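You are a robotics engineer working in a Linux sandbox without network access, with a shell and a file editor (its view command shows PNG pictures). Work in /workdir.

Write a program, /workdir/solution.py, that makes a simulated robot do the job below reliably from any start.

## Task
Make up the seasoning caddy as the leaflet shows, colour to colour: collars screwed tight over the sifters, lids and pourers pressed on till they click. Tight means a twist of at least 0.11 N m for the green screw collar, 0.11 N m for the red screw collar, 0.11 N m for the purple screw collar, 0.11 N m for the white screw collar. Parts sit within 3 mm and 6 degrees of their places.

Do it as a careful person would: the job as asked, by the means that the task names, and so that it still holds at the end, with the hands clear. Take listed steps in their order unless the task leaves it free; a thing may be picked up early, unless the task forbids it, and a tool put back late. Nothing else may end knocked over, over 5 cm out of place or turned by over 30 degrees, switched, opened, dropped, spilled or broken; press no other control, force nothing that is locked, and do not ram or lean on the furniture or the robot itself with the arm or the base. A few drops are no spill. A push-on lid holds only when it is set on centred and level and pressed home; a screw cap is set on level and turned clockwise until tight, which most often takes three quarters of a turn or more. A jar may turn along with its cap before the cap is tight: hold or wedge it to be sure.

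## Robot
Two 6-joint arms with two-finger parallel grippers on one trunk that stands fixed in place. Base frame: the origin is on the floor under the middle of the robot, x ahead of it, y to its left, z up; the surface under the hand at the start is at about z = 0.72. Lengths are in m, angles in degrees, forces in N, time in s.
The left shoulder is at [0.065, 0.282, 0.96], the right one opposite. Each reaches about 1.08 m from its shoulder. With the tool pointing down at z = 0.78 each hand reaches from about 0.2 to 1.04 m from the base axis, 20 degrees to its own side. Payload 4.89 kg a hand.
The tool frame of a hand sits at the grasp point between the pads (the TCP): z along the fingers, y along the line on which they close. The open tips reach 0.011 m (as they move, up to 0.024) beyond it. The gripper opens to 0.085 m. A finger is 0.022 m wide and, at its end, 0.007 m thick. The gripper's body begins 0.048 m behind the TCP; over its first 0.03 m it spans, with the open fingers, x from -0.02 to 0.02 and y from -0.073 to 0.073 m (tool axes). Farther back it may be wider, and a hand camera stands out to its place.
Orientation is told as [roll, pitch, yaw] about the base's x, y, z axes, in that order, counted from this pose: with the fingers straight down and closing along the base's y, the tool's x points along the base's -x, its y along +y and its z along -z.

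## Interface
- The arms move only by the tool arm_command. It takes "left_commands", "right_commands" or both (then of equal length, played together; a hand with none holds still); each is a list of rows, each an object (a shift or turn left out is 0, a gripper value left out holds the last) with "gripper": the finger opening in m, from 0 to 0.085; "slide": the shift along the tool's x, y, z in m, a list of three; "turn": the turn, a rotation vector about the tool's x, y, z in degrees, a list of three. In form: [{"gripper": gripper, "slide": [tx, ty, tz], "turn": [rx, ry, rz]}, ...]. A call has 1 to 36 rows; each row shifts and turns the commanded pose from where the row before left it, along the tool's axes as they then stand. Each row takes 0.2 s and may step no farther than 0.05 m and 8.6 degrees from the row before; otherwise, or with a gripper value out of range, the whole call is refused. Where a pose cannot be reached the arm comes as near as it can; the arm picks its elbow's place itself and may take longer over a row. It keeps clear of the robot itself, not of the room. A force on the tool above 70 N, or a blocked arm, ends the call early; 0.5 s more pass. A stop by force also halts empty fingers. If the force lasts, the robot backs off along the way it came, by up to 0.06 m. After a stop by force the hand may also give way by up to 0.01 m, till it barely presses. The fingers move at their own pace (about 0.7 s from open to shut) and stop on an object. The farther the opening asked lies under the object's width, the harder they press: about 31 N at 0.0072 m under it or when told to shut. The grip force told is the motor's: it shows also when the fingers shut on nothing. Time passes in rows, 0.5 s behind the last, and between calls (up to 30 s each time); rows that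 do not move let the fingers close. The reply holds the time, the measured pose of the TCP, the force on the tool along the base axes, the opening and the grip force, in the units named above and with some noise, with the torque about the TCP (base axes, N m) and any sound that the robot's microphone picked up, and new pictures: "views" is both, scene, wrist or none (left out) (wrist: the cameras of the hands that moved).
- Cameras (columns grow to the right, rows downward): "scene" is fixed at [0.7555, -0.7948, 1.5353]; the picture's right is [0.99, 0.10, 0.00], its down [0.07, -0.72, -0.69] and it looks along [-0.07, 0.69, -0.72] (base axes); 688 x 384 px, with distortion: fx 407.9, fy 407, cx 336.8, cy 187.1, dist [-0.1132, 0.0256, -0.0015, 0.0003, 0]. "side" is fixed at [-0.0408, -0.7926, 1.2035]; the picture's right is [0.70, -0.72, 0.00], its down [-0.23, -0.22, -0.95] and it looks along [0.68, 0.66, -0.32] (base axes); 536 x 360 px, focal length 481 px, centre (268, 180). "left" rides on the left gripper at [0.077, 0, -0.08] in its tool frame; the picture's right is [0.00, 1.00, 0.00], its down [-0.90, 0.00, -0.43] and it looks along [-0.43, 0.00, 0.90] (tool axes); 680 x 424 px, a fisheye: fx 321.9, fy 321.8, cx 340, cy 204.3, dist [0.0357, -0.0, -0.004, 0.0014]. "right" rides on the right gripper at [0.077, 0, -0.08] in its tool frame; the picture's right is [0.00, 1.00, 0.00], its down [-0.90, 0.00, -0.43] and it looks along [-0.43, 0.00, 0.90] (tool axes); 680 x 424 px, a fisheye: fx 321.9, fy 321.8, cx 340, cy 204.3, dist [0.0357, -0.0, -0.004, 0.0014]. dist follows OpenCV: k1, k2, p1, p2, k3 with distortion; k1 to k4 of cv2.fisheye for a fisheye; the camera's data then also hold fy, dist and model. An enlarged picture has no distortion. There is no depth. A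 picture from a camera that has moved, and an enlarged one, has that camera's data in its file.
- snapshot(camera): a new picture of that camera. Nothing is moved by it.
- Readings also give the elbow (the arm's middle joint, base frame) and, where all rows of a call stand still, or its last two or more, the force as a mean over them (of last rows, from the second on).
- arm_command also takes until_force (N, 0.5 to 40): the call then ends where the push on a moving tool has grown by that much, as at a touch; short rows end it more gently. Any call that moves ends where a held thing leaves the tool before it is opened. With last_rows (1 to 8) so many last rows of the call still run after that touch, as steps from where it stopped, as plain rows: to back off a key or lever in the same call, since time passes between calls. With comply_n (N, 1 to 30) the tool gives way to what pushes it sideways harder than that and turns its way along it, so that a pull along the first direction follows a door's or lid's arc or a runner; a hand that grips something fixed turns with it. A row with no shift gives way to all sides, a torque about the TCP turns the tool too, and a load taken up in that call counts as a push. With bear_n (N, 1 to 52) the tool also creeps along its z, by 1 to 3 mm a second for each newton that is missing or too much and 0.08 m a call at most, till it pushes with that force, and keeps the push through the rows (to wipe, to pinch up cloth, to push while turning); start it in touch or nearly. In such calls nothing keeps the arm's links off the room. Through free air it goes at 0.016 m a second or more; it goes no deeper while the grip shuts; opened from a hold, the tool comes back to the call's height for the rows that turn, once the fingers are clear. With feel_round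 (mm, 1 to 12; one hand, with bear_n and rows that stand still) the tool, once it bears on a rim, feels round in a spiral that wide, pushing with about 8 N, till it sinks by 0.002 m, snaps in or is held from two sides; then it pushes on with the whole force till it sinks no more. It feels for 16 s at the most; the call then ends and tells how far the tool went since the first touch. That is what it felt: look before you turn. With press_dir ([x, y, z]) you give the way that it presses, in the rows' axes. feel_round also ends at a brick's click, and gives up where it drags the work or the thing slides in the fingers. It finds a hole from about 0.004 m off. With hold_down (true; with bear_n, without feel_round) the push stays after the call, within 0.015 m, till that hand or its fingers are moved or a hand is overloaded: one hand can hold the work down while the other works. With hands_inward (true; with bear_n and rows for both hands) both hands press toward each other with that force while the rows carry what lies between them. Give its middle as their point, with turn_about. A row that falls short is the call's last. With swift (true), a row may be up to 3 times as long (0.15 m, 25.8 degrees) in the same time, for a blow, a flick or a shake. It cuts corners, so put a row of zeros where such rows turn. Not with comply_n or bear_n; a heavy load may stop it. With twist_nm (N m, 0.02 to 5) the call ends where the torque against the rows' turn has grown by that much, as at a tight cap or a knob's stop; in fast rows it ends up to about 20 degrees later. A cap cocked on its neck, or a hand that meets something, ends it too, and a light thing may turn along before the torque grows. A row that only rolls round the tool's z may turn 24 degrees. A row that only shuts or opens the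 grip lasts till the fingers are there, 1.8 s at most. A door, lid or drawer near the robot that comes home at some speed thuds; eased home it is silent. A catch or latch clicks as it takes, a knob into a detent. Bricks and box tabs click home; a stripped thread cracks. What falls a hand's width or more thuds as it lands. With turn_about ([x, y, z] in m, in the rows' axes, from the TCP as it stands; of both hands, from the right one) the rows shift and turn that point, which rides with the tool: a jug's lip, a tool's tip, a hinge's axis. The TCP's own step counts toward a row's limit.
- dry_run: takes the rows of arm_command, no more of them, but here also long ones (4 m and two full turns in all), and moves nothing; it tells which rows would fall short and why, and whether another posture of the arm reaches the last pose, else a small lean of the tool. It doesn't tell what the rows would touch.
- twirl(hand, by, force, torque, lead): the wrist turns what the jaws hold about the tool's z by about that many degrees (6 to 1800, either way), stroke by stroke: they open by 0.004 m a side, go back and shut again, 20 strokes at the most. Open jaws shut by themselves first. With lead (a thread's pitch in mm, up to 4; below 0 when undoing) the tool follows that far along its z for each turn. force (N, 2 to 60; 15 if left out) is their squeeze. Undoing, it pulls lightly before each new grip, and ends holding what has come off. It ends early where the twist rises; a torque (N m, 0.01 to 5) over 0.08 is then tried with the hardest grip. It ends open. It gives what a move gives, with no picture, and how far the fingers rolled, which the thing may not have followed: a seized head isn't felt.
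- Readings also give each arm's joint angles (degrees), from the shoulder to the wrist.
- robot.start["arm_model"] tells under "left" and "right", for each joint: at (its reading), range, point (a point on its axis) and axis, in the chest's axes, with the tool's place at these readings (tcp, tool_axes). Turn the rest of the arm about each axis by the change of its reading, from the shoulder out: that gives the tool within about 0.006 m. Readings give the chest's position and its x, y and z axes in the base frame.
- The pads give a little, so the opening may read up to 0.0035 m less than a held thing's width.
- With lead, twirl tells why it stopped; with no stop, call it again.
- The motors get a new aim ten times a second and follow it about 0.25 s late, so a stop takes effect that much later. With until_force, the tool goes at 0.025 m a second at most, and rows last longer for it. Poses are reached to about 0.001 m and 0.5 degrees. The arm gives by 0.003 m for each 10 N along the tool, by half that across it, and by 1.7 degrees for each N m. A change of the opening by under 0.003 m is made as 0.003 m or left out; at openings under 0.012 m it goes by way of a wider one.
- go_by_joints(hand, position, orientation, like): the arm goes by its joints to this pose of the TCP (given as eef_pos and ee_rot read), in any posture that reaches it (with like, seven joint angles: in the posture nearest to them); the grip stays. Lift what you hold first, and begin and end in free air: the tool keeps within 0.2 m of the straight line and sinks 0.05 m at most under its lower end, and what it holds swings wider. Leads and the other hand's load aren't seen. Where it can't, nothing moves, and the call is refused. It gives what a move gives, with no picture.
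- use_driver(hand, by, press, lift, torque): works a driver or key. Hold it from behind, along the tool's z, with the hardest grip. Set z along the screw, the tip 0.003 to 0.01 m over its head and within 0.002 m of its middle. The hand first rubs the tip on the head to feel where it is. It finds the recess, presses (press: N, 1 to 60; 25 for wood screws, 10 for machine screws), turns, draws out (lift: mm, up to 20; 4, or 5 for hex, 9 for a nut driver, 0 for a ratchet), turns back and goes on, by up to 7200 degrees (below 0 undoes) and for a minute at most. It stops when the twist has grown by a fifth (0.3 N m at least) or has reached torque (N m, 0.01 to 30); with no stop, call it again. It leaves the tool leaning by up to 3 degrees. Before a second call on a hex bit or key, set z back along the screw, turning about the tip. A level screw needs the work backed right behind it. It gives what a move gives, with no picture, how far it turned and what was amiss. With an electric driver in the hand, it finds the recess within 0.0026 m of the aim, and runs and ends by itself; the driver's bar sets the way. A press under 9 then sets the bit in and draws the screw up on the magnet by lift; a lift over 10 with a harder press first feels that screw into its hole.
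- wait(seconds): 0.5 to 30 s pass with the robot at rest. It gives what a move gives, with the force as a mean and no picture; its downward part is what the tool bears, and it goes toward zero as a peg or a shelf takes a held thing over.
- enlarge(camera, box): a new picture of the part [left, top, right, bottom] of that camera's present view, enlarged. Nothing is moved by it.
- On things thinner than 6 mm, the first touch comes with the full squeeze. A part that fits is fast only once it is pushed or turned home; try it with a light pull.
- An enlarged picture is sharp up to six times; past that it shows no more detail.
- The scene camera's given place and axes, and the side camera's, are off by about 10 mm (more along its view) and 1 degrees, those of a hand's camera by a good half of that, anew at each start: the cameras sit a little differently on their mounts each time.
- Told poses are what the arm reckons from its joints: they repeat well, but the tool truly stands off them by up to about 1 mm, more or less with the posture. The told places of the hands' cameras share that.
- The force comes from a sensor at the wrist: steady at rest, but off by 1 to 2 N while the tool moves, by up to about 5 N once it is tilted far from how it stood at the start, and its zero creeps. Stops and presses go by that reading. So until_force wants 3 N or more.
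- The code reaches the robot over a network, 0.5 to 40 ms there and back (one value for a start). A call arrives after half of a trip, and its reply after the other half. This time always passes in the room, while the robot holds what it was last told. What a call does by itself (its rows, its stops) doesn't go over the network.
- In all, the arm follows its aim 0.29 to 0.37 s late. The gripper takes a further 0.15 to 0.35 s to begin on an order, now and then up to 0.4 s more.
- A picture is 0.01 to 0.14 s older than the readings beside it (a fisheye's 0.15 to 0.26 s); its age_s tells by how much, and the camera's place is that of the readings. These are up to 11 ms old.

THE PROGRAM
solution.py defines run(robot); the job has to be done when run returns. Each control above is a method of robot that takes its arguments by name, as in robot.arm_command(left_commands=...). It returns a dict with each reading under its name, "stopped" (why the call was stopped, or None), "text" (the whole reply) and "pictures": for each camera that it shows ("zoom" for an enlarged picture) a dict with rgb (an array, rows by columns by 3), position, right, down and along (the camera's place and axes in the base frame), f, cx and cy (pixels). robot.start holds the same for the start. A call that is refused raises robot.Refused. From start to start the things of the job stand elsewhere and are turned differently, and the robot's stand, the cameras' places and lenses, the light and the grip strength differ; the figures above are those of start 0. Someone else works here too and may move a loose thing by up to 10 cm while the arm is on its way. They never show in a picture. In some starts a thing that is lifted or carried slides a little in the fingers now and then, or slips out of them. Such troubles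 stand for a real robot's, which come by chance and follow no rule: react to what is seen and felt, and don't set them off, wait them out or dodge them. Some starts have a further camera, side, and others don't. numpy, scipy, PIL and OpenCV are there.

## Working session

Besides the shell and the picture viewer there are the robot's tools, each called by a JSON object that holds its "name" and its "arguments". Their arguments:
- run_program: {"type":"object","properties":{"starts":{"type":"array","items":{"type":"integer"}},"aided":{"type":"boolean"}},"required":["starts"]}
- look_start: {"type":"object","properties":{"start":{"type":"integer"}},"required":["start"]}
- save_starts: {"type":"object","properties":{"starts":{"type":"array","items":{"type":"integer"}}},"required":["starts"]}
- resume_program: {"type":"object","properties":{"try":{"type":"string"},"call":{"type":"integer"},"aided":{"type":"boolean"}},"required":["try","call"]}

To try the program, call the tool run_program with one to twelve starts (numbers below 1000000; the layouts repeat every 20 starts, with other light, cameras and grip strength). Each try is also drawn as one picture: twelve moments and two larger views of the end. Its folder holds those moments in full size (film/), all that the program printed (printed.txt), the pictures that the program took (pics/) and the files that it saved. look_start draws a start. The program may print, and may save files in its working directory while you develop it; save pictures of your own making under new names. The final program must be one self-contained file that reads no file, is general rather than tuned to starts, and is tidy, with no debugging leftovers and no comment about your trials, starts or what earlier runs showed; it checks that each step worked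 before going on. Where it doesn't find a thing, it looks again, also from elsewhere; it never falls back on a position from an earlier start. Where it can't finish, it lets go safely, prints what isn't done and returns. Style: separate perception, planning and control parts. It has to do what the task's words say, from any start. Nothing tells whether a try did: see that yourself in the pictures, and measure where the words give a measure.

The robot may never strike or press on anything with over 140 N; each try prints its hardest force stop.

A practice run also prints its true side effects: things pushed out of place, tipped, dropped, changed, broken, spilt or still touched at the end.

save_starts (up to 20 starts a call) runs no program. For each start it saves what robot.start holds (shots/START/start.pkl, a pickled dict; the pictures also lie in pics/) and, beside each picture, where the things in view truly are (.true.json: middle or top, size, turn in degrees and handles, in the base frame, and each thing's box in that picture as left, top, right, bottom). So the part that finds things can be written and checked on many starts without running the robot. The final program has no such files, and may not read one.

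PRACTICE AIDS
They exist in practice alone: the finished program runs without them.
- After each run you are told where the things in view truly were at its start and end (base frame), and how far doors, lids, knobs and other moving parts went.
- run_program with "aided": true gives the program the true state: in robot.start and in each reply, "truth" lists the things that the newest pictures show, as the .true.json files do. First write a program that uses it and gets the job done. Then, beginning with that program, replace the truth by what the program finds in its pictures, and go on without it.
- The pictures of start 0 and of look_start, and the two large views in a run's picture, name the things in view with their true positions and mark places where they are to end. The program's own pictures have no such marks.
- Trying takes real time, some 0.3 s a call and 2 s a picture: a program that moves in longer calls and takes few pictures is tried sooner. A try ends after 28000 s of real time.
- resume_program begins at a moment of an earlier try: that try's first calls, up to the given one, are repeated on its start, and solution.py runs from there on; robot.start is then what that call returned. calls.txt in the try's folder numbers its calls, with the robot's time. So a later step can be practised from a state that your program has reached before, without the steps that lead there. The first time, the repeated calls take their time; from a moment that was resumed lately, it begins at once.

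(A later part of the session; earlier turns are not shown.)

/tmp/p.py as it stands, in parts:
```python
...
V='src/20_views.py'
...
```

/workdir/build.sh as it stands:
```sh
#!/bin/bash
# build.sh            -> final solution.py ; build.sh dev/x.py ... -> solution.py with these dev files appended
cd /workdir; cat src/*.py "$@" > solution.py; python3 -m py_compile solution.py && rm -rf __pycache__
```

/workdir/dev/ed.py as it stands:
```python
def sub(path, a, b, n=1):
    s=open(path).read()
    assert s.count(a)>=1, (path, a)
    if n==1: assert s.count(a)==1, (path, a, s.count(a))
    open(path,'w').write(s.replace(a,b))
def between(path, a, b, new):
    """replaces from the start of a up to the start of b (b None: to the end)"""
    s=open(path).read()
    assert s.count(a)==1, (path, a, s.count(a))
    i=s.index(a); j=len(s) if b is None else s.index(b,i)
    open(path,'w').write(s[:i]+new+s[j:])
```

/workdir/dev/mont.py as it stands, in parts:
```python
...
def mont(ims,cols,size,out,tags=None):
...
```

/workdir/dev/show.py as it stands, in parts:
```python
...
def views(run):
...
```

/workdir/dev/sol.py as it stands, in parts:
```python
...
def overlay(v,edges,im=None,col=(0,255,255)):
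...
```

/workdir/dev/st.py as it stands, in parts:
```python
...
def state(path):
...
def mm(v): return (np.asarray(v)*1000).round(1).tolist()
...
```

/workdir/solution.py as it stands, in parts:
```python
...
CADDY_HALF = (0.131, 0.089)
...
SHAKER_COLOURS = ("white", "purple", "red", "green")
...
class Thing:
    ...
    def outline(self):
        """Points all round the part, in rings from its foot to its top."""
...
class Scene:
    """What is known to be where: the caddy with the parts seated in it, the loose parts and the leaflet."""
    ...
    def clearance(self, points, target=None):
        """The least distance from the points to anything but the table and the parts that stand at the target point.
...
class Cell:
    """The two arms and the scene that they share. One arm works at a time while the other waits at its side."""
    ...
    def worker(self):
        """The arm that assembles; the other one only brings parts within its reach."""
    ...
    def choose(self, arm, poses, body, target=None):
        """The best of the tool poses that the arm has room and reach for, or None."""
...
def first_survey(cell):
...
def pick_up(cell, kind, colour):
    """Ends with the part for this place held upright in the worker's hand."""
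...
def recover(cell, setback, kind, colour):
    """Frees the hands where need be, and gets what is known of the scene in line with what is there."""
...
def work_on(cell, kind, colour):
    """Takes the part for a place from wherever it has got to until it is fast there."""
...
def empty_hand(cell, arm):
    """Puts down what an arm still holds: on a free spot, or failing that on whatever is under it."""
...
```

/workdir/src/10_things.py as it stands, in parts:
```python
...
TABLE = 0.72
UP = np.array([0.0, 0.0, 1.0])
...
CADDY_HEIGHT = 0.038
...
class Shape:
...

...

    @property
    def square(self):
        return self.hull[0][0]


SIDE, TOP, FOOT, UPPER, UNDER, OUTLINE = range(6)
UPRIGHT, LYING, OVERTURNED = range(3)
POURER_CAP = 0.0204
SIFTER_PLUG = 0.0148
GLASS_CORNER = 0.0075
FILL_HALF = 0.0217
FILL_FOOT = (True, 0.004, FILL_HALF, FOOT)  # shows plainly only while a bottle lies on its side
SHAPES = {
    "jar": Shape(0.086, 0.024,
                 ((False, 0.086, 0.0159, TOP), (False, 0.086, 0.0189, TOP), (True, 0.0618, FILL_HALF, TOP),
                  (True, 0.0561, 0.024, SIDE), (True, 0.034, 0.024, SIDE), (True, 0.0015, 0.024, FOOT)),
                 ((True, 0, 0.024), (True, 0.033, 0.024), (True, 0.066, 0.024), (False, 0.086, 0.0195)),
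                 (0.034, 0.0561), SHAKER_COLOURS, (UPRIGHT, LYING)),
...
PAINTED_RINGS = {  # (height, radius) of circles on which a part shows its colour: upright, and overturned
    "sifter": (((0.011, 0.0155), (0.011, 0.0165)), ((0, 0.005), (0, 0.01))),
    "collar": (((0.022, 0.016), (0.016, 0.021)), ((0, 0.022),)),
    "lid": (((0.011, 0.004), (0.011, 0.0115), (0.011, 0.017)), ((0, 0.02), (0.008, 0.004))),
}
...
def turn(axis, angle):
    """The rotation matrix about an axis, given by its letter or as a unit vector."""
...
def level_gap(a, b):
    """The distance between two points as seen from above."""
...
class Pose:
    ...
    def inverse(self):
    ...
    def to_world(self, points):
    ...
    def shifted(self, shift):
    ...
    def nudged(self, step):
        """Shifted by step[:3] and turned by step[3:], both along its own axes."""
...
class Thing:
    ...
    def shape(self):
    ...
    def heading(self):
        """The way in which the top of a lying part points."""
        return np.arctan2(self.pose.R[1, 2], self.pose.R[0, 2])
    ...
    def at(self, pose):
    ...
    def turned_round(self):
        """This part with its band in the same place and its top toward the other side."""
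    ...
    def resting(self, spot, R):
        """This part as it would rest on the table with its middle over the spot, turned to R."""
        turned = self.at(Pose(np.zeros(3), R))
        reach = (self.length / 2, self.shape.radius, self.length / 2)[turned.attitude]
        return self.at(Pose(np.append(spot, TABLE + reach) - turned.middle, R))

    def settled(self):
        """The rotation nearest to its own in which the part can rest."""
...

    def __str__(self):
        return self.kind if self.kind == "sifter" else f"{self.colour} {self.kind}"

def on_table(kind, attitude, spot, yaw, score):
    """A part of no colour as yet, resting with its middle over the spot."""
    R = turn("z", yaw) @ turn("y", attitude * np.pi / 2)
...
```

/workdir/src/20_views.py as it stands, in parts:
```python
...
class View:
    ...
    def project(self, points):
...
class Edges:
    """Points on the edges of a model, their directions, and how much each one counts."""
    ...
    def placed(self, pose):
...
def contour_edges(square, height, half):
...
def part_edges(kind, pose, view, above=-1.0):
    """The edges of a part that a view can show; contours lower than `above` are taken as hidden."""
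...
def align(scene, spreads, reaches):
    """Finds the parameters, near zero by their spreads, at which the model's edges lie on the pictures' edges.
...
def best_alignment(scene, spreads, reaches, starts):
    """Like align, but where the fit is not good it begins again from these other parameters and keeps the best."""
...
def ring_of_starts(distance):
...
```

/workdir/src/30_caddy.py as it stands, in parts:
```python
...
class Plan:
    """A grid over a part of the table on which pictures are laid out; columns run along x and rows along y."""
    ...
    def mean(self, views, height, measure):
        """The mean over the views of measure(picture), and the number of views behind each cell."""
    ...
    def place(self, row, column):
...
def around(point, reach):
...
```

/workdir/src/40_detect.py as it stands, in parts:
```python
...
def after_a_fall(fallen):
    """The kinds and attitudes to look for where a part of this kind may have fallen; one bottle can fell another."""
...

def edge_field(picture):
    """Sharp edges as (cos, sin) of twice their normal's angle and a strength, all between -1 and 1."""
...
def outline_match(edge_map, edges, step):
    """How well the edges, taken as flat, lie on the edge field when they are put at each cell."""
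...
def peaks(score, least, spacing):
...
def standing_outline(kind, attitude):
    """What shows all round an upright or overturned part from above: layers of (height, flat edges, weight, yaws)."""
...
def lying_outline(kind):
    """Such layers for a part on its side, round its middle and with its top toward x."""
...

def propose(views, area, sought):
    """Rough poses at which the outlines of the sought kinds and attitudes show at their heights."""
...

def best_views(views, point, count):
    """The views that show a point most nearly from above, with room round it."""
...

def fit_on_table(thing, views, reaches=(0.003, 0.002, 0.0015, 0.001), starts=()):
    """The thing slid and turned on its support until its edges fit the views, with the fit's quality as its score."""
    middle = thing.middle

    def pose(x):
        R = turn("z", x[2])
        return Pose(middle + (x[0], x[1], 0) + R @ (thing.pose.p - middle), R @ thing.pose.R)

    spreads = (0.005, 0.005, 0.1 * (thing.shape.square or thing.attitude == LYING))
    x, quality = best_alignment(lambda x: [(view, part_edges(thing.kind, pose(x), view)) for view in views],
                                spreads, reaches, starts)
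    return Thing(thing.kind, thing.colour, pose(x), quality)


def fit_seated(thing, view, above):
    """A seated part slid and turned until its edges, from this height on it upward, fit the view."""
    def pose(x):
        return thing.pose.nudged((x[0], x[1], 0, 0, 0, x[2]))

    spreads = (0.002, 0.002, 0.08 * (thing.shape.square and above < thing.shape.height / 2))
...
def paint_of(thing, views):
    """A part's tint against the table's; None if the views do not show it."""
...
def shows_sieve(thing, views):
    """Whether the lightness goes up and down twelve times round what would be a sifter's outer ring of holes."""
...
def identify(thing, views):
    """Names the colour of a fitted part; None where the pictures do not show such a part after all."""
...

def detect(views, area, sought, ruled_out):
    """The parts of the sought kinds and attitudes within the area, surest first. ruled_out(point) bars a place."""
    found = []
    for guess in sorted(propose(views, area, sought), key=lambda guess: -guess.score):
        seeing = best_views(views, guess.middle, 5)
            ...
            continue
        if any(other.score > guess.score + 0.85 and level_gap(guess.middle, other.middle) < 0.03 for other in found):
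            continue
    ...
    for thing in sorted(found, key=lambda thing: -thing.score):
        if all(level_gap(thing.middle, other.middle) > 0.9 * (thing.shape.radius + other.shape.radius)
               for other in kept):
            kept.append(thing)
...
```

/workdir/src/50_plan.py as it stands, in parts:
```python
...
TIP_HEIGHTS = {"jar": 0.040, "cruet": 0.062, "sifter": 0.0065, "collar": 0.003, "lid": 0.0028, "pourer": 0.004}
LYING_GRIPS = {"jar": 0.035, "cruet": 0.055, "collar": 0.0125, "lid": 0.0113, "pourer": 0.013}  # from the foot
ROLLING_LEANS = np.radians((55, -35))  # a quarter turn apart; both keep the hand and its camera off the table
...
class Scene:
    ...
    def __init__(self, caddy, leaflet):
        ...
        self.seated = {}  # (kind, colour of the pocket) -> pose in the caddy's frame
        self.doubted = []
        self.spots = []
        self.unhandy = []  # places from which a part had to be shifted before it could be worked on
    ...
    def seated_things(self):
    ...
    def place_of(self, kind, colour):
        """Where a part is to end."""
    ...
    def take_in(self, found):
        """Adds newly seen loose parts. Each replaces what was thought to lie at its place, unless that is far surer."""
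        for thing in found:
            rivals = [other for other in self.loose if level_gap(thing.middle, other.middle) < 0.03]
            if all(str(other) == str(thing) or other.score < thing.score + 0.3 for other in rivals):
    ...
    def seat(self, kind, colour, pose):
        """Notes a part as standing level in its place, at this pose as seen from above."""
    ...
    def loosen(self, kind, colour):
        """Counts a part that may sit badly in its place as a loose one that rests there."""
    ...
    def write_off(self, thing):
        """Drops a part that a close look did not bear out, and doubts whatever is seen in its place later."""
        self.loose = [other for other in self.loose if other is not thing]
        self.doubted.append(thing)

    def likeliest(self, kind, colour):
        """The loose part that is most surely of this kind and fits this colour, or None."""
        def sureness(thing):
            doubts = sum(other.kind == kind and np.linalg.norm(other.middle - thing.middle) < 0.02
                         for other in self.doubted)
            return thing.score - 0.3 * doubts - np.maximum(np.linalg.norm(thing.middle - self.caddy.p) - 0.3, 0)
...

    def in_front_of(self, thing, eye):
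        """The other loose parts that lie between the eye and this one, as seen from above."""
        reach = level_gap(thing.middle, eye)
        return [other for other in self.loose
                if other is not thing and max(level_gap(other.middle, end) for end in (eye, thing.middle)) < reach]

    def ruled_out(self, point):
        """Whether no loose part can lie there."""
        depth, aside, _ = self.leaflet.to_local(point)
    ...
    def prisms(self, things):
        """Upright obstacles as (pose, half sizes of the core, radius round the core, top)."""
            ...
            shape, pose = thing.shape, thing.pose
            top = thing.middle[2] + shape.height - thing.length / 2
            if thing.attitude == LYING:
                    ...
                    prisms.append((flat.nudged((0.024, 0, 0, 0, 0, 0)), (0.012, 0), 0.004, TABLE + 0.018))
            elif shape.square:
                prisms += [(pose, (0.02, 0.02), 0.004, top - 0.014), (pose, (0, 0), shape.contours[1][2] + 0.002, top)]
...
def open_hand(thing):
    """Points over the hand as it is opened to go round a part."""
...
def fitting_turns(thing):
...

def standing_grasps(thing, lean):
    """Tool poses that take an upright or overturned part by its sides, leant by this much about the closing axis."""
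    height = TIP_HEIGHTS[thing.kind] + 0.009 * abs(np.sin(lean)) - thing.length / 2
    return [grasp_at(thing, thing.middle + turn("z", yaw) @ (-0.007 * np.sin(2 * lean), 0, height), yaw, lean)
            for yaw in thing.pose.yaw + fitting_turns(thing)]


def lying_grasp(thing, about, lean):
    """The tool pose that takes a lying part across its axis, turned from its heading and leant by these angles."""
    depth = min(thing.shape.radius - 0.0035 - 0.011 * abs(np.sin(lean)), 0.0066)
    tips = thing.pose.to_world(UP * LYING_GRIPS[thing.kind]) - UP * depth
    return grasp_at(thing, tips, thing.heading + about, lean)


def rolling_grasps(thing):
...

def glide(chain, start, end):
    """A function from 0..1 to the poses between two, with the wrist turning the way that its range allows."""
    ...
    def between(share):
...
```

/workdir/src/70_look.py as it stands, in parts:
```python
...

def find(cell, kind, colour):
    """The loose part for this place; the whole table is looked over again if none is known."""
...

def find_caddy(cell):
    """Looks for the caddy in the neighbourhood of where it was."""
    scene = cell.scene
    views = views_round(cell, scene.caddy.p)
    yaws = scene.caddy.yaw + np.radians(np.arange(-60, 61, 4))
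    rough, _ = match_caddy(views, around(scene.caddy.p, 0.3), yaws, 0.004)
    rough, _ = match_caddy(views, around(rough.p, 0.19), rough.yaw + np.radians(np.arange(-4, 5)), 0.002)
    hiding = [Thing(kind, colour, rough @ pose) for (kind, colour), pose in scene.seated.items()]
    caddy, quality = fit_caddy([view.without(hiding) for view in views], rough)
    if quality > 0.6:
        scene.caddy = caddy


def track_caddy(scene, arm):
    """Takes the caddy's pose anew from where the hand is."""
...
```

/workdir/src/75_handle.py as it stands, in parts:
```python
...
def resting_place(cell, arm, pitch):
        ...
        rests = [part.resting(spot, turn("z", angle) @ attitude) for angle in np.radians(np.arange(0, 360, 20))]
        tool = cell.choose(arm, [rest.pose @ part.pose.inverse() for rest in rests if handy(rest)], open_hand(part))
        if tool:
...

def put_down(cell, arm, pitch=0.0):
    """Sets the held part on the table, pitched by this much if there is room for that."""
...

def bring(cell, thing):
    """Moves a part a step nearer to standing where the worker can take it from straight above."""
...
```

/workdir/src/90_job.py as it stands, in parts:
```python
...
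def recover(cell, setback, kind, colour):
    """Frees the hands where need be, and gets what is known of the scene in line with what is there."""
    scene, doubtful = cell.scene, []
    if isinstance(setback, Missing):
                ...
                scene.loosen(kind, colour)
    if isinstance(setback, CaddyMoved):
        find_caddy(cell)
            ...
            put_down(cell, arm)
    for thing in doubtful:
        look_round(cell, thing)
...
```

```bash
cd /workdir; export PYTHONPATH=$PYTHONPATH:dev; cat > dev/t26.py <<'E'
from st import *
import time
def fit_freely(thing, views, reaches=(0.006, 0.004, 0.003, 0.002, 0.0015, 0.001)):
    pivot = Pose(thing.middle); about = pivot.inverse() @ thing.pose
    x, quality = align(lambda x: [(view, part_edges(thing.kind, pivot.nudged(x) @ about, view)) for view in views], (0.005,0.005,0.005,0.2,0.2,0), reaches)
    return Thing(thing.kind,'',pivot.nudged(x)@about,quality)
ims=[]
for run,first,xy in (('028_start66',105,(0.450,0.075)),):
    L,get=views('runs/'+run); V=[get(i) for i in range(first,first+3)]
    plan=Plan(around(xy,0.04),0.001); ring=contour_edges(False,0,0.0187); C=[]
    for h in np.arange(0.01,0.07,0.005):
        score=outline_match(plan.mean(V,h,edge_field)[0],ring,plan.step)
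        C+=[(score[c],*plan.place(*c),h) for c in peaks(score,0.08,11)[:8] if level_gap(plan.place(*c),xy)<0.012]
    for c in sorted(C,reverse=True)[:6]: print(np.round(c,3))
    c=max(C); R=[]
    for tilt in (0,30,55):
        for head in range(0,360,45 if tilt else 360):
            g=Thing('sifter','',Pose(np.zeros(3),turn('z',np.radians(head))@turn('y',np.radians(tilt)))); g=g.at(g.pose.shifted(np.array([c[1],c[2],TABLE+c[3]-0.005])-g.middle))
            t0=time.time(); t=fit_freely(g,V); R.append(t)
            print(tilt,head,mm(t.middle),round(np.degrees(np.arccos(t.pose.R[2,2]))),round(np.degrees(t.heading)),round(t.score,2),identify(t,V),round(time.time()-t0,2))
    t=max(R,key=lambda t:t.score)
    for v in V:
        im=overlay(v,part_edges(t.kind,t.pose,v)); c=v.project(t.middle).astype(int); ims.append(cv2.getRectSubPix(im,(160,160),tuple(map(float,c))))
mont(ims,3,500,'v/a.png',None)
E
python3 dev/t26.py
```

```text
[0.222 0.452 0.078 0.01 ]
[0.21  0.453 0.078 0.015]
[0.205 0.456 0.078 0.02 ]
[0.186 0.457 0.079 0.025]
[0.181 0.456 0.075 0.035]
[0.179 0.455 0.076 0.03 ]
0 0 [451.9, 76.3, 724.8] 17 61 0.29 None 0.03
30 0 [448.3, 76.1, 720.3] 40 18 0.38 None 0.03
30 45 [451.1, 74.3, 731.5] 49 35 0.59 None 0.03
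30 90 [451.7, 77.7, 726.0] 32 101 0.3 None 0.03
30 135 [451.1, 77.0, 726.5] 27 128 0.3 None 0.03
30 180 [451.2, 76.4, 719.4] 33 -166 0.35 None 0.03
30 225 [448.6, 78.3, 711.3] 25 -111 0.48 None 0.03
30 270 [452.2, 77.4, 726.3] 40 -83 0.35 None 0.03
30 315 [452.3, 77.6, 729.8] 39 -83 0.34 None 0.03
55 0 [451.2, 74.5, 726.8] 59 13 0.36 None 0.03
55 45 [451.5, 77.0, 731.4] 59 49 0.48 None 0.03
55 90 [448.4, 76.0, 721.1] 62 80 0.39 None 0.03
55 135 [452.9, 76.8, 733.0] 61 138 0.31 None 0.03
55 180 [450.0, 76.2, 719.9] 52 -178 0.44 None 0.03
55 225 [451.6, 80.4, 723.7] 56 -134 0.4 None 0.03
55 270 [451.9, 75.5, 721.9] 52 -88 0.37 None 0.03
55 315 [449.6, 75.7, 724.3] 50 -42 0.3 None 0.03
```

View /workdir/v/a.png

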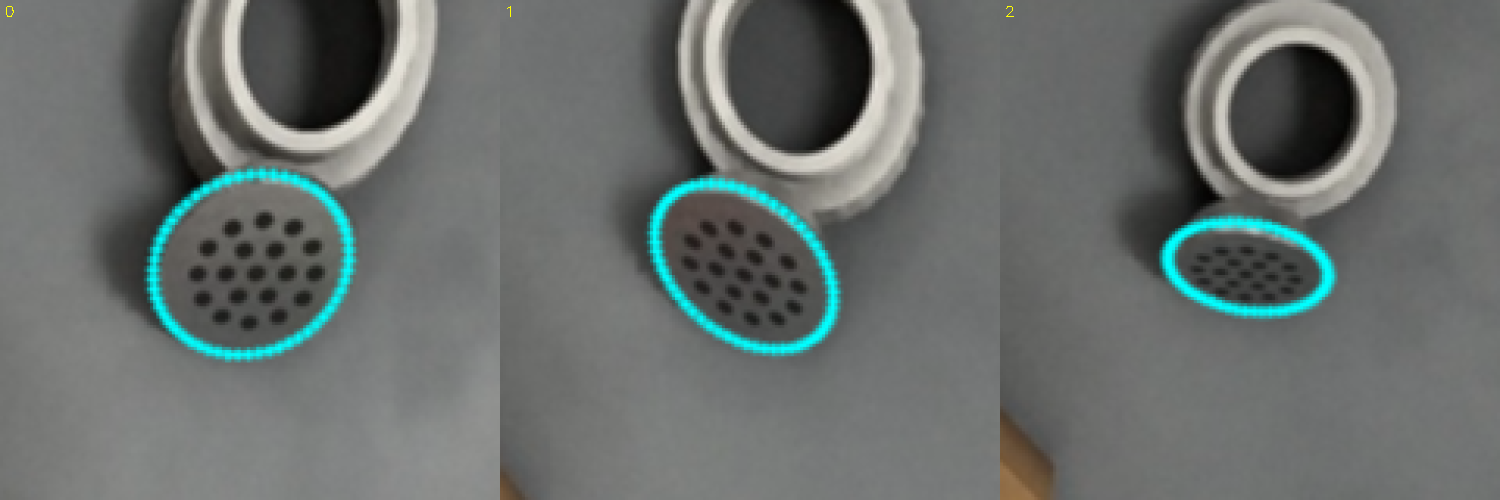

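```bash
cd /workdir; export PYTHONPATH=$PYTHONPATH:dev; python3 - <<'E'
from ed import *
T='src/10_things.py'
between(T,'''    @property
    def attitude(self):''','''    @property
    def heading''','''    @property
    def attitude(self):
        rise = self.pose.R[2, 2]
        return LYING if abs(rise) < 0.35 else UPRIGHT if rise > 0 else OVERTURNED

    @property
    def slant(self):
        """The sine of the angle between its axis and the vertical."""
        return np.hypot(*self.pose.R[:2, 2])

    @property
    def leaning(self):
        return 0.05 < self.slant < 0.998

''')
sub(T,'"""The way in which the top of a lying part points."""','"""The way in which the top of a lying or leaning part points."""')
sub(T,'''        reach = (self.length / 2, self.shape.radius, self.length / 2)[turned.attitude]
''','''        reach = self.length / 2 * abs(R[2, 2]) + self.shape.radius * turned.slant
''')
sub(T,'''    def __str__(self):
        return self.kind if''','''    def turned_about_middle(self, R):
        """This part with its middle in the same place, turned to R."""
        return self.at(Pose(self.middle - R[:, 2] * self.length / 2, R))

    def __str__(self):
        return self.kind if''')
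sub(T,'''    """A part of no colour as yet, resting with its middle over the spot."""''','''    """A part of no colour as yet with its middle over the spot; it leans where the attitude is no whole number."""''')
D='src/40_detect.py'
sub(D,'''def edge_field(picture):''','''def propped_up(kind):
    """The attitudes, in quarter turns from upright, in which a flat part may lean against something."""
    return [(kind, degrees / 90) for degrees in (20, 40, 60, 120, 140, 160) if kind in PAINTED_RINGS]


def edge_field(picture):''')
between(D,'def propose(views','def best_views','''def leaning_outline(kind, attitude):
    """Such layers for a flat part that leans toward x: those of its upper end, tilted and cut into slices."""
    end = UPRIGHT if attitude < LYING else OVERTURNED
    tilted = on_table(kind, attitude, (0, 0), 0, 0).pose @ on_table(kind, end, (0, 0), 0, 0).pose.inverse()
    layers = []
    for height, ring, weight, _ in standing_outline(kind, end):
        edges = ring.placed(tilted @ Pose.flat(0, 0, TABLE + height))
        heights = np.round((edges.points[:, 2] - TABLE) / 0.004) * 0.004
        for level in np.unique(heights):
            cut = heights == level
            layers.append((level, Edges(edges.points[cut], edges.tangents[cut], edges.weights[cut]),
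                           weight * cut.mean(), np.radians(np.arange(0, 360, 20))))
    return layers


def outline_layers(kind, attitude):
    if attitude == LYING:
        return lying_outline(kind)
    return standing_outline(kind, attitude) if attitude in (UPRIGHT, OVERTURNED) else leaning_outline(kind, attitude)


def propose(views, area, sought, floor):
    """Rough poses at which the outlines of the sought kinds and attitudes show at their heights over the floor."""
    plan = Plan(area, 0.001)
    fields, proposals = {}, []
    for kind, attitude in sought:
        layers = outline_layers(kind, attitude)
        scores = np.float32(0)
        for height, edges, weight, yaws in layers:
            if height not in fields:
                fields[height] = plan.mean(views, floor + height, edge_field)[0]
            scores = scores + weight * np.stack([
                outline_match(fields[height], edges.placed(Pose.flat(0, 0, 0, yaw)), plan.step) for yaw in yaws])
        score, best_yaw = scores.max(0), max((layer[3] for layer in layers), key=len)[scores.argmax(0)]
        if kind == "pourer":
            yellowness = cv2.blur(plan.mean(views, floor + SHAPES[kind].radius, tint)[0][..., 1], (13, 13))
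            score = score * (yellowness > np.median(yellowness) + 0.3)
        proposals += [on_table(kind, attitude, plan.place(*cell), best_yaw[cell], score[cell])
                      for cell in peaks(score, 0.17 if attitude == LYING else 0.2, 21)[:30]]
    proposals += [guess.turned_round() for guess in proposals if guess.attitude == LYING and guess.kind != "pourer"]
    return [guess.at(guess.pose.shifted(UP * floor)) for guess in proposals]


''')
between(D,'def fit_on_table','def fit_seated','''def fit_on_table(thing, views, reaches=(0.003, 0.002, 0.0015, 0.001), starts=()):
    """The thing slid and turned on its support until its edges fit the views, with the fit's quality as its score.

    Several views also tell the height and the tilt of a part that leans.
    """
    middle, tilt_axis = thing.middle, turn("z", thing.heading)[:, 1]

    def pose(x):
        R = turn("z", x[2]) @ turn(tilt_axis, x[4])
        return Pose(middle + (x[0], x[1], x[3]) + R @ (thing.pose.p - middle), R @ thing.pose.R)

    free = thing.leaning and len(views) > 1
    spreads = (0.005, 0.005, 0.1 * (thing.shape.square or thing.slant > 0.05), 0.002 * free, 0.1 * free)
    x, quality = best_alignment(lambda x: [(view, part_edges(thing.kind, pose(x), view)) for view in views],
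                                spreads, reaches, [np.append(start, (0, 0)) for start in starts])
    return Thing(thing.kind, thing.colour, pose(x), quality)


''')
sub(D,'''def detect(views, area, sought, ruled_out):
    """The parts of the sought kinds and attitudes within the area, surest first. ruled_out(point) bars a place."""
    found = []
    for guess in sorted(propose(views, area, sought), key''','''def detect(views, area, sought, ruled_out, floor=0.0):
    """The parts of the sought kinds and attitudes within the area, surest first.

    They rest on a floor this high over the table; ruled_out(point) bars a place.
    """
    found = []
    for guess in sorted(propose(views, area, sought, floor), key''')
P='src/50_plan.py'
sub(P,'''        self.doubted = []
''','''        self.lost = []  # parts as they were last known before they fell or were missed
''')
sub(P,'''        """Drops a part that a close look did not bear out, and doubts whatever is seen in its place later."""
        self.loose = [other for other in self.loose if other is not thing]
        self.doubted.append(thing)''','''        """Counts a part as lost, and doubts whatever is seen in its place later."""
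        self.loose = [other for other in self.loose if other is not thing]
        self.lost.append(thing)''')
sub(P,'for other in self.doubted)','for other in self.lost)')
between(P,'    def in_front_of','    def ruled_out','''    def in_front_of(self, thing, eye):
        """The other parts that lie between the eye and this one, as seen from above."""
        reach = level_gap(thing.middle, eye)
        return [other for other in self.loose + self.seated_things()
                if level_gap(other.middle, eye) < reach and 0.01 < level_gap(other.middle, thing.middle) < reach]

''')
sub(P,'''"""Whether no loose part can lie there."""''','''"""Whether no loose part can lie on the table there."""''')
between(P,'''            top = thing.middle[2] + shape.height''','''            elif shape.square:''','''            top = thing.middle[2] + (shape.height - thing.length / 2) * abs(pose.R[2, 2]) + shape.radius * thing.slant
            if thing.attitude == LYING or thing.leaning:
                flat = Pose.flat(*thing.middle[:2], yaw=thing.heading)
                half_length = thing.length / 2 * thing.slant + shape.radius * abs(pose.R[2, 2])
                prisms.append((flat, (half_length, shape.radius), 0.0, top))
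                if thing.kind == "pourer":
                    prisms.append((flat.nudged((0.024, 0, 0, 0, 0, 0)), (0.012, 0), 0.004, top - 0.01))
''')
between(P,'def standing_grasps','def lying_grasp','''def standing_grasps(thing, lean):
    """Tool poses that take an upright or overturned part by its sides, leant by this much about the closing axis.

    Where the part itself leans, they lean with it, and only those are kept whose fingers close on the level.
    """
    level = thing.turned_about_middle(thing.settled())
    height = TIP_HEIGHTS[thing.kind] + 0.009 * abs(np.sin(lean)) - thing.length / 2
    yaws = thing.heading + np.array([0, np.pi]) if thing.leaning else thing.pose.yaw + fitting_turns(thing)
    grasps = [grasp_at(thing, thing.middle + turn("z", yaw) @ (-0.007 * np.sin(2 * lean), 0, height), yaw, lean)
              for yaw in yaws]
    return [thing.pose @ level.pose.inverse() @ grasp for grasp in grasps]


''')
sub(P,'LYING_GRIPS = {"jar": 0.035, "cruet": 0.055, "collar": 0.0125, "lid": 0.0113, "pourer": 0.013}  # from the foot',
      'LYING_GRIPS = {"jar": 0.035, "cruet": 0.055, "sifter": 0.0095, "collar": 0.0125, "lid": 0.0113, "pourer": 0.013}')
sub(P,'''    """The tool pose that takes a lying part across its axis, turned from its heading and leant by these angles."""
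''','''    """The tool pose that takes a lying part across its axis, turned from its heading and leant by these angles."""
''')
sub(P,'''def glide(chain''','''def setting_down(part, rest):
    """The tool pose that brings a held part to rest; a little higher if the fingers would meet the table first."""
    tool = rest.pose @ part.pose.inverse()
    return tool.shifted(UP * np.clip(TABLE + 0.0012 - tool.to_world(open_hand(part))[:, 2].min(), 0, 0.012))


def glide(chain''')
H='src/75_handle.py'
sub(H,"[rest.pose @ part.pose.inverse() for rest in rests if handy(rest)]","[setting_down(part, rest) for rest in rests if handy(rest)]")
between(H,'def put_down','def bring','''def touch_down(cell, arm, pitch):
    """Lowers the held part on a free spot. Returns the pose that it should have, and how far above that it touched."""
    part = arm.held
    tool = resting_place(cell, arm, pitch) or resting_place(cell, arm, 0.0)
    if tool is None:
        raise Setback(f"no room to put the {part} down")
    rest = tool @ part.pose
    cell.travel(arm, tool.shifted(UP * 0.04))
    if seen_in_hand(arm):
        tool = rest @ part.pose.inverse()
    arm.move(tool.shifted(UP * 0.025))
    arm.feel_toward(tool.shifted(-UP * 0.004), 4, row=0.003)
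    if not arm.gripping():
        raise Setback(f"the {part} has left the fingers")
    return rest, arm.pose.p[2] - tool.p[2]


def put_down(cell, arm, pitch=0.0):
    """Sets the held part on the table, pitched by this much if there is room for that.

    If it touches too early, it is tried elsewhere; the same touch there means that it hangs lower in the fingers.
    """
    scene = cell.scene
    rest, early = touch_down(cell, arm, pitch)
    if early > 0.012:
        scene.unhandy += [rest.p] * 3
        rest, again = touch_down(cell, arm, 0.0)
        if again > 0.012 and abs(again - early) > 0.003:
            raise Setback(f"the {arm.held} did not come down on the table")
    part = arm.release()
    part = part.resting(part.middle[:2], rest.R)
    scene.take_in([part])
    arm.rise_over(part)
    if part.attitude not in part.shape.attitudes:
        look_round(cell, part)


''')
L='src/70_look.py'
between(L,'def find(cell','def find_caddy','''def look_in_odd_places(cell, kind, point):
    """Looks round a point for a small part that leans against something or lies on top of the caddy."""
    scene, views, area = cell.scene, views_round(cell, point), around(point, 0.17)
    if views and not SHAPES[kind].square:
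        found = detect(views, area, after_a_fall(kind) + propped_up(kind), scene.ruled_out)
        found += detect(views, area, [(kind, attitude) for attitude in SHAPES[kind].attitudes], scene.off_caddy,
                        CADDY_HEIGHT)
        scene.take_in([thing for thing in found if thing.kind == kind])


def find(cell, kind, colour):
    """The loose part for this place. If none is known, the table is looked over, then the places where one got lost."""
    scene = cell.scene
    for shift in SURVEY_SHIFTS:
        if scene.likeliest(kind, colour) is None:
            survey_again(cell, shift, kind)
        for lost in [thing for thing in scene.lost[::-1] if thing.kind == kind][:4]:
            if scene.likeliest(kind, colour) is None:
                look_in_odd_places(cell, kind, lost.middle + np.append(shift, 0) / 3)
    thing = scene.likeliest(kind, colour)
    if thing is None:
        raise Stuck(f"no {kind} for the {colour} place is to be seen")
    return thing


''')
J='src/90_job.py'
between(J,'    scene, doubtful = cell.scene, []','    if isinstance(setback, CaddyMoved)','''    scene = cell.scene
    lost = [setback.thing] if isinstance(setback, Missing) else []
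    for arm in cell.arms:
        if arm.held and not arm.gripping():
            part = arm.release()
            lost.append(part)
            if part.kind == kind and level_gap(part.middle, scene.place_of(kind, colour).p) < 0.005:
                scene.seat(kind, colour, part.pose)
                scene.loosen(kind, colour)
    for thing in lost:
        scene.write_off(thing)
''')
sub(J,'for thing in doubtful:','for thing in lost:')
E
./build.sh; cat > dev/t27.py <<'E'
# t27.py RUN,first,count,x,y,kind: the search in odd places
from st import *
ims=[]
for spec in sys.argv[1:]:
    run,a,n,x,y,kind=spec.split(','); L,get=views('runs/'+run); V=[get(i) for i in range(int(a),int(a)+int(n))]; p=np.array([float(x),float(y),TABLE])
    scene,_=state(f'runs/{run}/s_survey.pkl')
    for e in L[:int(a)]:
        for k,pp,R in e.get('fit',[]):
            if k=='caddy': scene.caddy=Pose(pp,R)
    t0=time.time(); D=detect(V,around(p,.17),after_a_fall(kind)+propped_up(kind),scene.ruled_out); t1=time.time()
    D+=detect(V,around(p,.17),[(kind,a) for a in SHAPES[kind].attitudes],scene.off_caddy,CADDY_HEIGHT)
    print(spec,round(t1-t0,1),round(time.time()-t1,1),[f"{d} t{np.degrees(np.arccos(np.clip(d.pose.R[2,2],-1,1))):.0f} {mm(d.middle)} {d.score:.2f}" for d in D if d.kind==kind])
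    for d in D:
        if d.kind==kind and (d.leaning or d.middle[2]>.75):
            for v in V[:2]:
                im=overlay(v,part_edges(d.kind,d.pose,v)); c=v.project(d.middle).astype(int); ims.append(cv2.getRectSubPix(im,(160,160),tuple(map(float,c))))
if ims: mont(ims,6,300,'v/a.png',None)
E
python3 dev/t27.py 028_start66,95,3,0.574,-0.126,sifter 028_start66,105,3,0.472,0.068,sifter
```

```text
028_start66,95,3,0.574,-0.126,sifter 11.7 0.3 ['sifter t118 [710.8, -21.0, 744.3] 0.83', 'sifter t0 [603.9, -69.7, 763.5] 1.64']
028_start66,105,3,0.472,0.068,sifter 11.2 0.2 ['sifter t124 [456.5, 79.0, 739.2] 0.69', 'sifter t0 [604.0, -70.3, 763.5] 1.47']
```

```bash
cd /workdir; export PYTHONPATH=$PYTHONPATH:dev; cat > dev/t28.py <<'E'
# t28.py RUN,first,count,x,y,kind: leaning candidates near a point
from st import *
ims=[]
for spec in sys.argv[1:]:
    run,a,n,x,y,kind=spec.split(','); L,get=views('runs/'+run); V=[get(i) for i in range(int(a),int(a)+int(n))]; p=np.array([float(x),float(y),TABLE])
    print(spec)
    for g in propose(V,around(p,.05),propped_up(kind),0):
        if level_gap(g.middle,p)>.015: continue
        S=best_views(V,g.middle,5); t=fit_on_table(g,S); t2=fit_on_table(g,S,starts=ring_of_starts(0.004))
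        q=[round(fit_on_table(t,[v],(0.002,0.0015,0.001)).score,2) for v in S[:3]]
        tl=lambda d:round(np.degrees(np.arccos(d.pose.R[2,2])))
        print('  ',tl(g),round(np.degrees(g.heading)),mm(g.middle),'g %.2f'%g.score,'->',tl(t),round(np.degrees(t.heading)),mm(t.middle),'%.2f %.2f'%(t.score,t2.score),q,identify(t,S),np.round(paint_of(t,S),2),shows_sieve(t,S))
        for v in V:
            im=overlay(v,part_edges(t.kind,t.pose,v)); c=v.project(t.middle).astype(int); ims.append(cv2.getRectSubPix(im,(140,140),tuple(map(float,c))))
mont(ims,9,210,'v/a.png',None)
E
python3 dev/t28.py 028_start66,105,3,0.451,0.075,sifter 028_start66,95,3,0.711,-0.021,sifter
```

```text
028_start66,105,3,0.451,0.075,sifter
   20 60 [452.0, 75.0, 731.7] g 0.26 -> 26 54 [451.4, 74.2, 730.7] 0.33 0.43 [np.float64(0.31), np.float64(0.48), np.float64(0.32)] None [ 0.    0.01 -0.2 ] False
   40 20 [452.0, 77.0, 736.4] g 0.32 -> 43 22 [451.8, 76.4, 736.0] 0.45 0.45 [np.float64(0.51), np.float64(0.49), np.float64(0.58)] grey [ 0.    0.01 -0.17] True
   60 40 [454.0, 71.0, 739.2] g 0.31 -> 62 35 [454.0, 70.8, 745.8] 0.50 0.61 [np.float64(0.57), np.float64(0.6), np.float64(0.41)] None [-0.    0.01 -0.35] False
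   120 -140 [456.0, 79.0, 739.2] g 0.21 -> 124 -144 [456.5, 78.9, 739.2] 0.42 0.42 [np.float64(0.5), np.float64(0.43), np.float64(0.49)] grey [-0.    0.   -0.33] False
   140 -140 [454.0, 77.0, 736.4] g 0.31 -> 139 -141 [453.9, 77.0, 734.8] 0.35 0.40 [np.float64(0.41), np.float64(0.39), np.float64(0.41)] grey [ 0.    0.01 -0.39] False
   160 -160 [455.0, 72.0, 731.7] g 0.24 -> 153 -159 [453.9, 71.7, 730.2] 0.34 0.34 [np.float64(0.37), np.float64(0.37), np.float64(0.44)] grey [ 0.02  0.02 -0.37] False
028_start66,95,3,0.711,-0.021,sifter
   120 0 [701.0, -24.0, 739.2] g 0.23 -> 120 2 [699.1, -25.8, 743.7] 0.35 0.35 [np.float64(0.38), np.float64(0.44)] None [0.16 0.2  0.13] False
   120 180 [713.0, -14.0, 739.2] g 0.20 -> 118 -179 [711.4, -14.0, 743.1] 0.53 0.53 [np.float64(0.4), np.float64(0.87)] grey [-0.    0.01 -0.28] False
```

View /workdir/v/a.png

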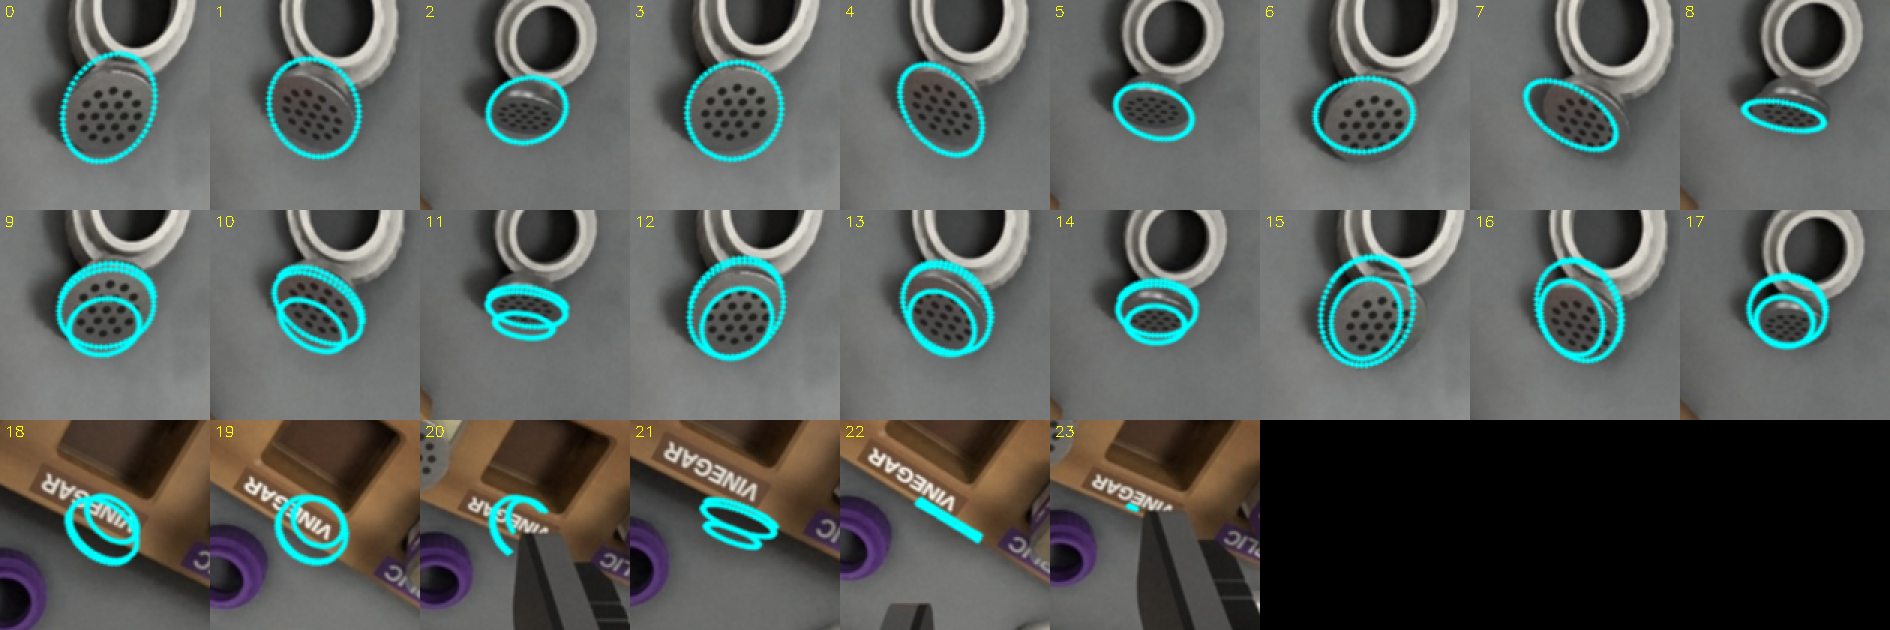

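```bash
cd /workdir; export PYTHONPATH=$PYTHONPATH:dev; python3 - <<'E'
from ed import *
D='src/40_detect.py'
sub(D,'''
    Several views also tell the height and the tilt of a part that leans.
''','''
    Of a part that leans, the height and the tilt are fitted too.
''')
sub(D,'''    free = thing.leaning and len(views) > 1
    spreads = (0.005, 0.005, 0.1 * (thing.shape.square or thing.slant > 0.05), 0.002 * free, 0.1 * free)
''','''    spreads = (0.005, 0.005, 0.1 * (thing.shape.square or thing.slant > 0.05), 0.002 * thing.leaning,
               0.1 * thing.leaning)
''')
sub(D,'(20, 40, 60, 120, 140, 160)','(20, 38, 55, 125, 142, 160)')
E
./build.sh; python3 dev/t27.py 028_start66,95,3,0.574,-0.126,sifter 028_start66,105,3,0.472,0.068,sifter;  python3 dev/t28.py 028_start66,105,3,0.451,0.075,sifter
cat > dev/e12.py <<'E'
# props small parts against things or lays them on the caddy, then has them found and picked up
import random
def true_near(cell, p):
    r = cell.worker.robot.snapshot(camera='scene')
    for t in r.get('truth', []):
        if level_gap(t['centre'], p) < 0.06: tr('  TRUE', t['name'], mm(t['centre']), t['yaw'], t['tilt'])
def prop(cell, mode, rng):
    arm, scene = cell.worker, cell.scene; part = arm.held
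    for _ in range(60):
        if mode == 'top':
            spot = scene.caddy.to_world((rng.choice((-0.041, 0.041)) + rng.uniform(-.004, .004), rng.uniform(-0.01, 0.01), 0))
            rests = [part.resting(spot[:2], turn('z', a)) for a in np.radians(np.arange(0, 360, 30))]
            tools = [r.pose.shifted(UP * (CADDY_HEIGHT + 0.003)) @ part.pose.inverse() for r in rests]
        else:
            tilt = np.radians(rng.uniform(50, 55) if mode == 'wall' else rng.uniform(35, 55))
            if mode == 'wall':
                side = rng.randrange(4); h = scene.caddy.yaw + side * np.pi / 2
                base = scene.caddy.p + turn('z', h) @ (CADDY_HALF[side % 2], rng.uniform(-0.06, 0.06), 0)
            else:
                base = rng.choice([t for t in scene.loose if t.kind in ('collar', 'lid')]).middle; h = rng.uniform(0, 2 * np.pi)
            for d in np.arange(0.005, 0.07, 0.001):
                R = turn('z', h) @ turn('y', tilt); rest = part.resting((base + d * turn('z', h)[:, 0])[:2], R)
                if scene.clearance(rest.outline()) > 0.0005: break
            tools = [rest.pose.shifted(UP * 0.001) @ Pose(np.zeros(3), turn('z', a)) @ part.pose.inverse() for a in (0,)]
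            tools = [t.shifted(UP * max(0, TABLE + 0.002 - t.to_world(open_hand(part))[:, 2].min())) for t in tools]
        tool = cell.choose(arm, tools, open_hand(part))
        if tool: break
    else:
        tr('NO PLACE'); put_down(cell, arm); return None
    cell.travel(arm, tool.shifted(UP * 0.04)); arm.feel_toward(tool, 4); part = arm.release(); arm.rise_over(part)
    return part
def survey_again(*a): pass
NEAR = []
_likeliest = Scene.likeliest
def _near(self, kind, colour):
    keep = self.loose
    if NEAR: self.loose = [t for t in keep if all(level_gap(t.middle, o) > 0.02 for o in NEAR)]
    try: return _likeliest(self, kind, colour)
    finally: self.loose = keep
Scene.likeliest = _near
_step('look_in_odd_places')
_odd = look_in_odd_places
def look_in_odd_places(cell, kind, p):
    n = len(LOG); _odd(cell, kind, p)
    tr('  odd', n, [f"{t} t{np.degrees(np.arccos(np.clip(t.pose.R[2,2],-1,1))):.0f} h{np.degrees(t.heading):.0f} {mm(t.middle)} {t.score:.2f}" for t in cell.scene.loose if t.kind == kind and level_gap(t.middle, p) < 0.2])
def attempts(cell, kind, colour):
    setback = None
    for _ in range(6):
        try:
            if setback: recover(cell, setback, kind, colour)
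            if cell.worker.held is None: pick_up(cell, kind, colour)
            return True
        except Setback as t: setback = t; print(' ', t)
        except Stuck as t: print(' ', t); return False
def run(robot):
    try:
        cell = Cell(robot); first_survey(cell); rng = random.Random(int(cell.scene.caddy.p[0] * 1e5))
        for colour in ('white', 'green'):
            try: work_on(cell, 'jar', colour)
            except Setback as t: recover(cell, t, 'jar', colour); empty_hand(cell, cell.worker)
        modes = ['part', 'part', 'wall', 'part', 'top']; kinds = ['sifter', 'sifter', 'lid', 'lid', 'collar']; rng.shuffle(kinds)
        for mode, kind, colour in zip(modes, kinds, ('white', 'purple', 'red', 'green', rng.choice(SHAKER_COLOURS))):
            NEAR.clear(); cell.scene.lost = []
            if not attempts(cell, kind, colour): continue
            try: part = prop(cell, mode, rng)
            except Setback as t: print('prop failed', t); recover(cell, t, kind, colour); empty_hand(cell, cell.worker); continue
            if not part: continue
            tr('TRIAL', mode, part, mm(part.middle)); NEAR[:] = [t.middle for t in cell.scene.loose if t.kind == kind]
            cell.scene.write_off(part); look_round(cell, part); true_near(cell, part.middle)
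            flat = cell.scene.likeliest(kind, colour) is not None
            ok = attempts(cell, kind, colour); print(mode, part, 'plain' if flat else 'odd', 'OK' if ok else 'FAILED'); dump()
            if ok:
                try: put_down(cell, cell.worker)
                except Setback as t: print('put_down', t); recover(cell, t, kind, colour); empty_hand(cell, cell.worker)
    except Exception: traceback.print_exc()
    dump()
E
./build.sh dev/hook.py dev/e12.py; python3 -c "import ast;ast.parse(open('solution.py').read())"
```

```text
028_start66,95,3,0.574,-0.126,sifter 11.4 0.3 ['sifter t0 [603.9, -69.7, 763.5] 1.64']
028_start66,105,3,0.472,0.068,sifter 10.8 0.2 ['sifter t0 [604.0, -70.3, 763.5] 1.47']
028_start66,105,3,0.451,0.075,sifter
   20 60 [452.0, 75.0, 731.7] g 0.26 -> 26 54 [451.4, 74.2, 730.7] 0.33 0.43 [np.float64(0.43), np.float64(0.48), np.float64(0.45)] None [ 0.    0.01 -0.2 ] False
   38 40 [453.0, 75.0, 736.0] g 0.31 -> 47 37 [450.8, 74.2, 732.3] 0.63 0.63 [np.float64(0.72), np.float64(0.81), np.float64(0.67)] grey [ 0.01  0.01 -0.23] True
   55 40 [452.0, 75.0, 738.7] g 0.37 -> 54 33 [451.3, 74.9, 736.5] 0.61 0.61 [np.float64(0.72), np.float64(0.74), np.float64(0.76)] grey [ 0.01  0.01 -0.25] True
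   125 -140 [455.0, 78.0, 738.7] g 0.23 -> 128 -143 [455.7, 78.4, 738.7] 0.46 0.46 [np.float64(0.5), np.float64(0.5), np.float64(0.58)] grey [ 0.    0.01 -0.36] False
   142 -140 [454.0, 77.0, 736.0] g 0.30 -> 139 -144 [453.6, 77.1, 733.6] 0.35 0.41 [np.float64(0.43), np.float64(0.38), np.float64(0.51)] grey [ 0.    0.01 -0.38] False
   160 -160 [455.0, 72.0, 731.7] g 0.24 -> 153 -159 [453.9, 71.7, 730.2] 0.34 0.34 [np.float64(0.38), np.float64(0.34), np.float64(0.47)] grey [ 0.02  0.02 -0.37] False
```

```bash
cd /workdir; export PYTHONPATH=$PYTHONPATH:dev; python3 - <<'E'
from ed import *
D='src/40_detect.py'
sub('src/10_things.py','''    def __str__(self):
        return self.kind if''','''    def crowds(self, other, distance):
        """Whether two parts are too near for both to be there; one that leans needs less than that distance."""
        return level_gap(self.middle, other.middle) < distance * (0.55 if self.leaning or other.leaning else 1)

    def __str__(self):
        return self.kind if''')
sub(D,"other.score > guess.score + 0.85 and level_gap(guess.middle, other.middle) < 0.03 for other in found","other.score > guess.score + 0.85 and guess.crowds(other, 0.03) for other in found")
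sub(D,'''        if all(level_gap(thing.middle, other.middle) > 0.9 * (thing.shape.radius + other.shape.radius)
               for other in kept):''','''        if not any(thing.crowds(other, 0.9 * (thing.shape.radius + other.shape.radius)) for other in kept):''')
sub('src/50_plan.py',"if level_gap(thing.middle, other.middle) < 0.03]","if thing.crowds(other, 0.03)]")
E
./build.sh; python3 dev/t27.py 028_start66,95,3,0.574,-0.126,sifter 028_start66,105,3,0.472,0.068,sifter; ./build.sh dev/hook.py dev/e12.py
```

```text
028_start66,95,3,0.574,-0.126,sifter 11.7 0.3 ['sifter t0 [603.9, -69.7, 763.5] 1.64']
028_start66,105,3,0.472,0.068,sifter 11.0 0.2 ['sifter t54 [451.3, 74.9, 736.5] 1.11', 'sifter t0 [604.0, -70.3, 763.5] 1.47']
```

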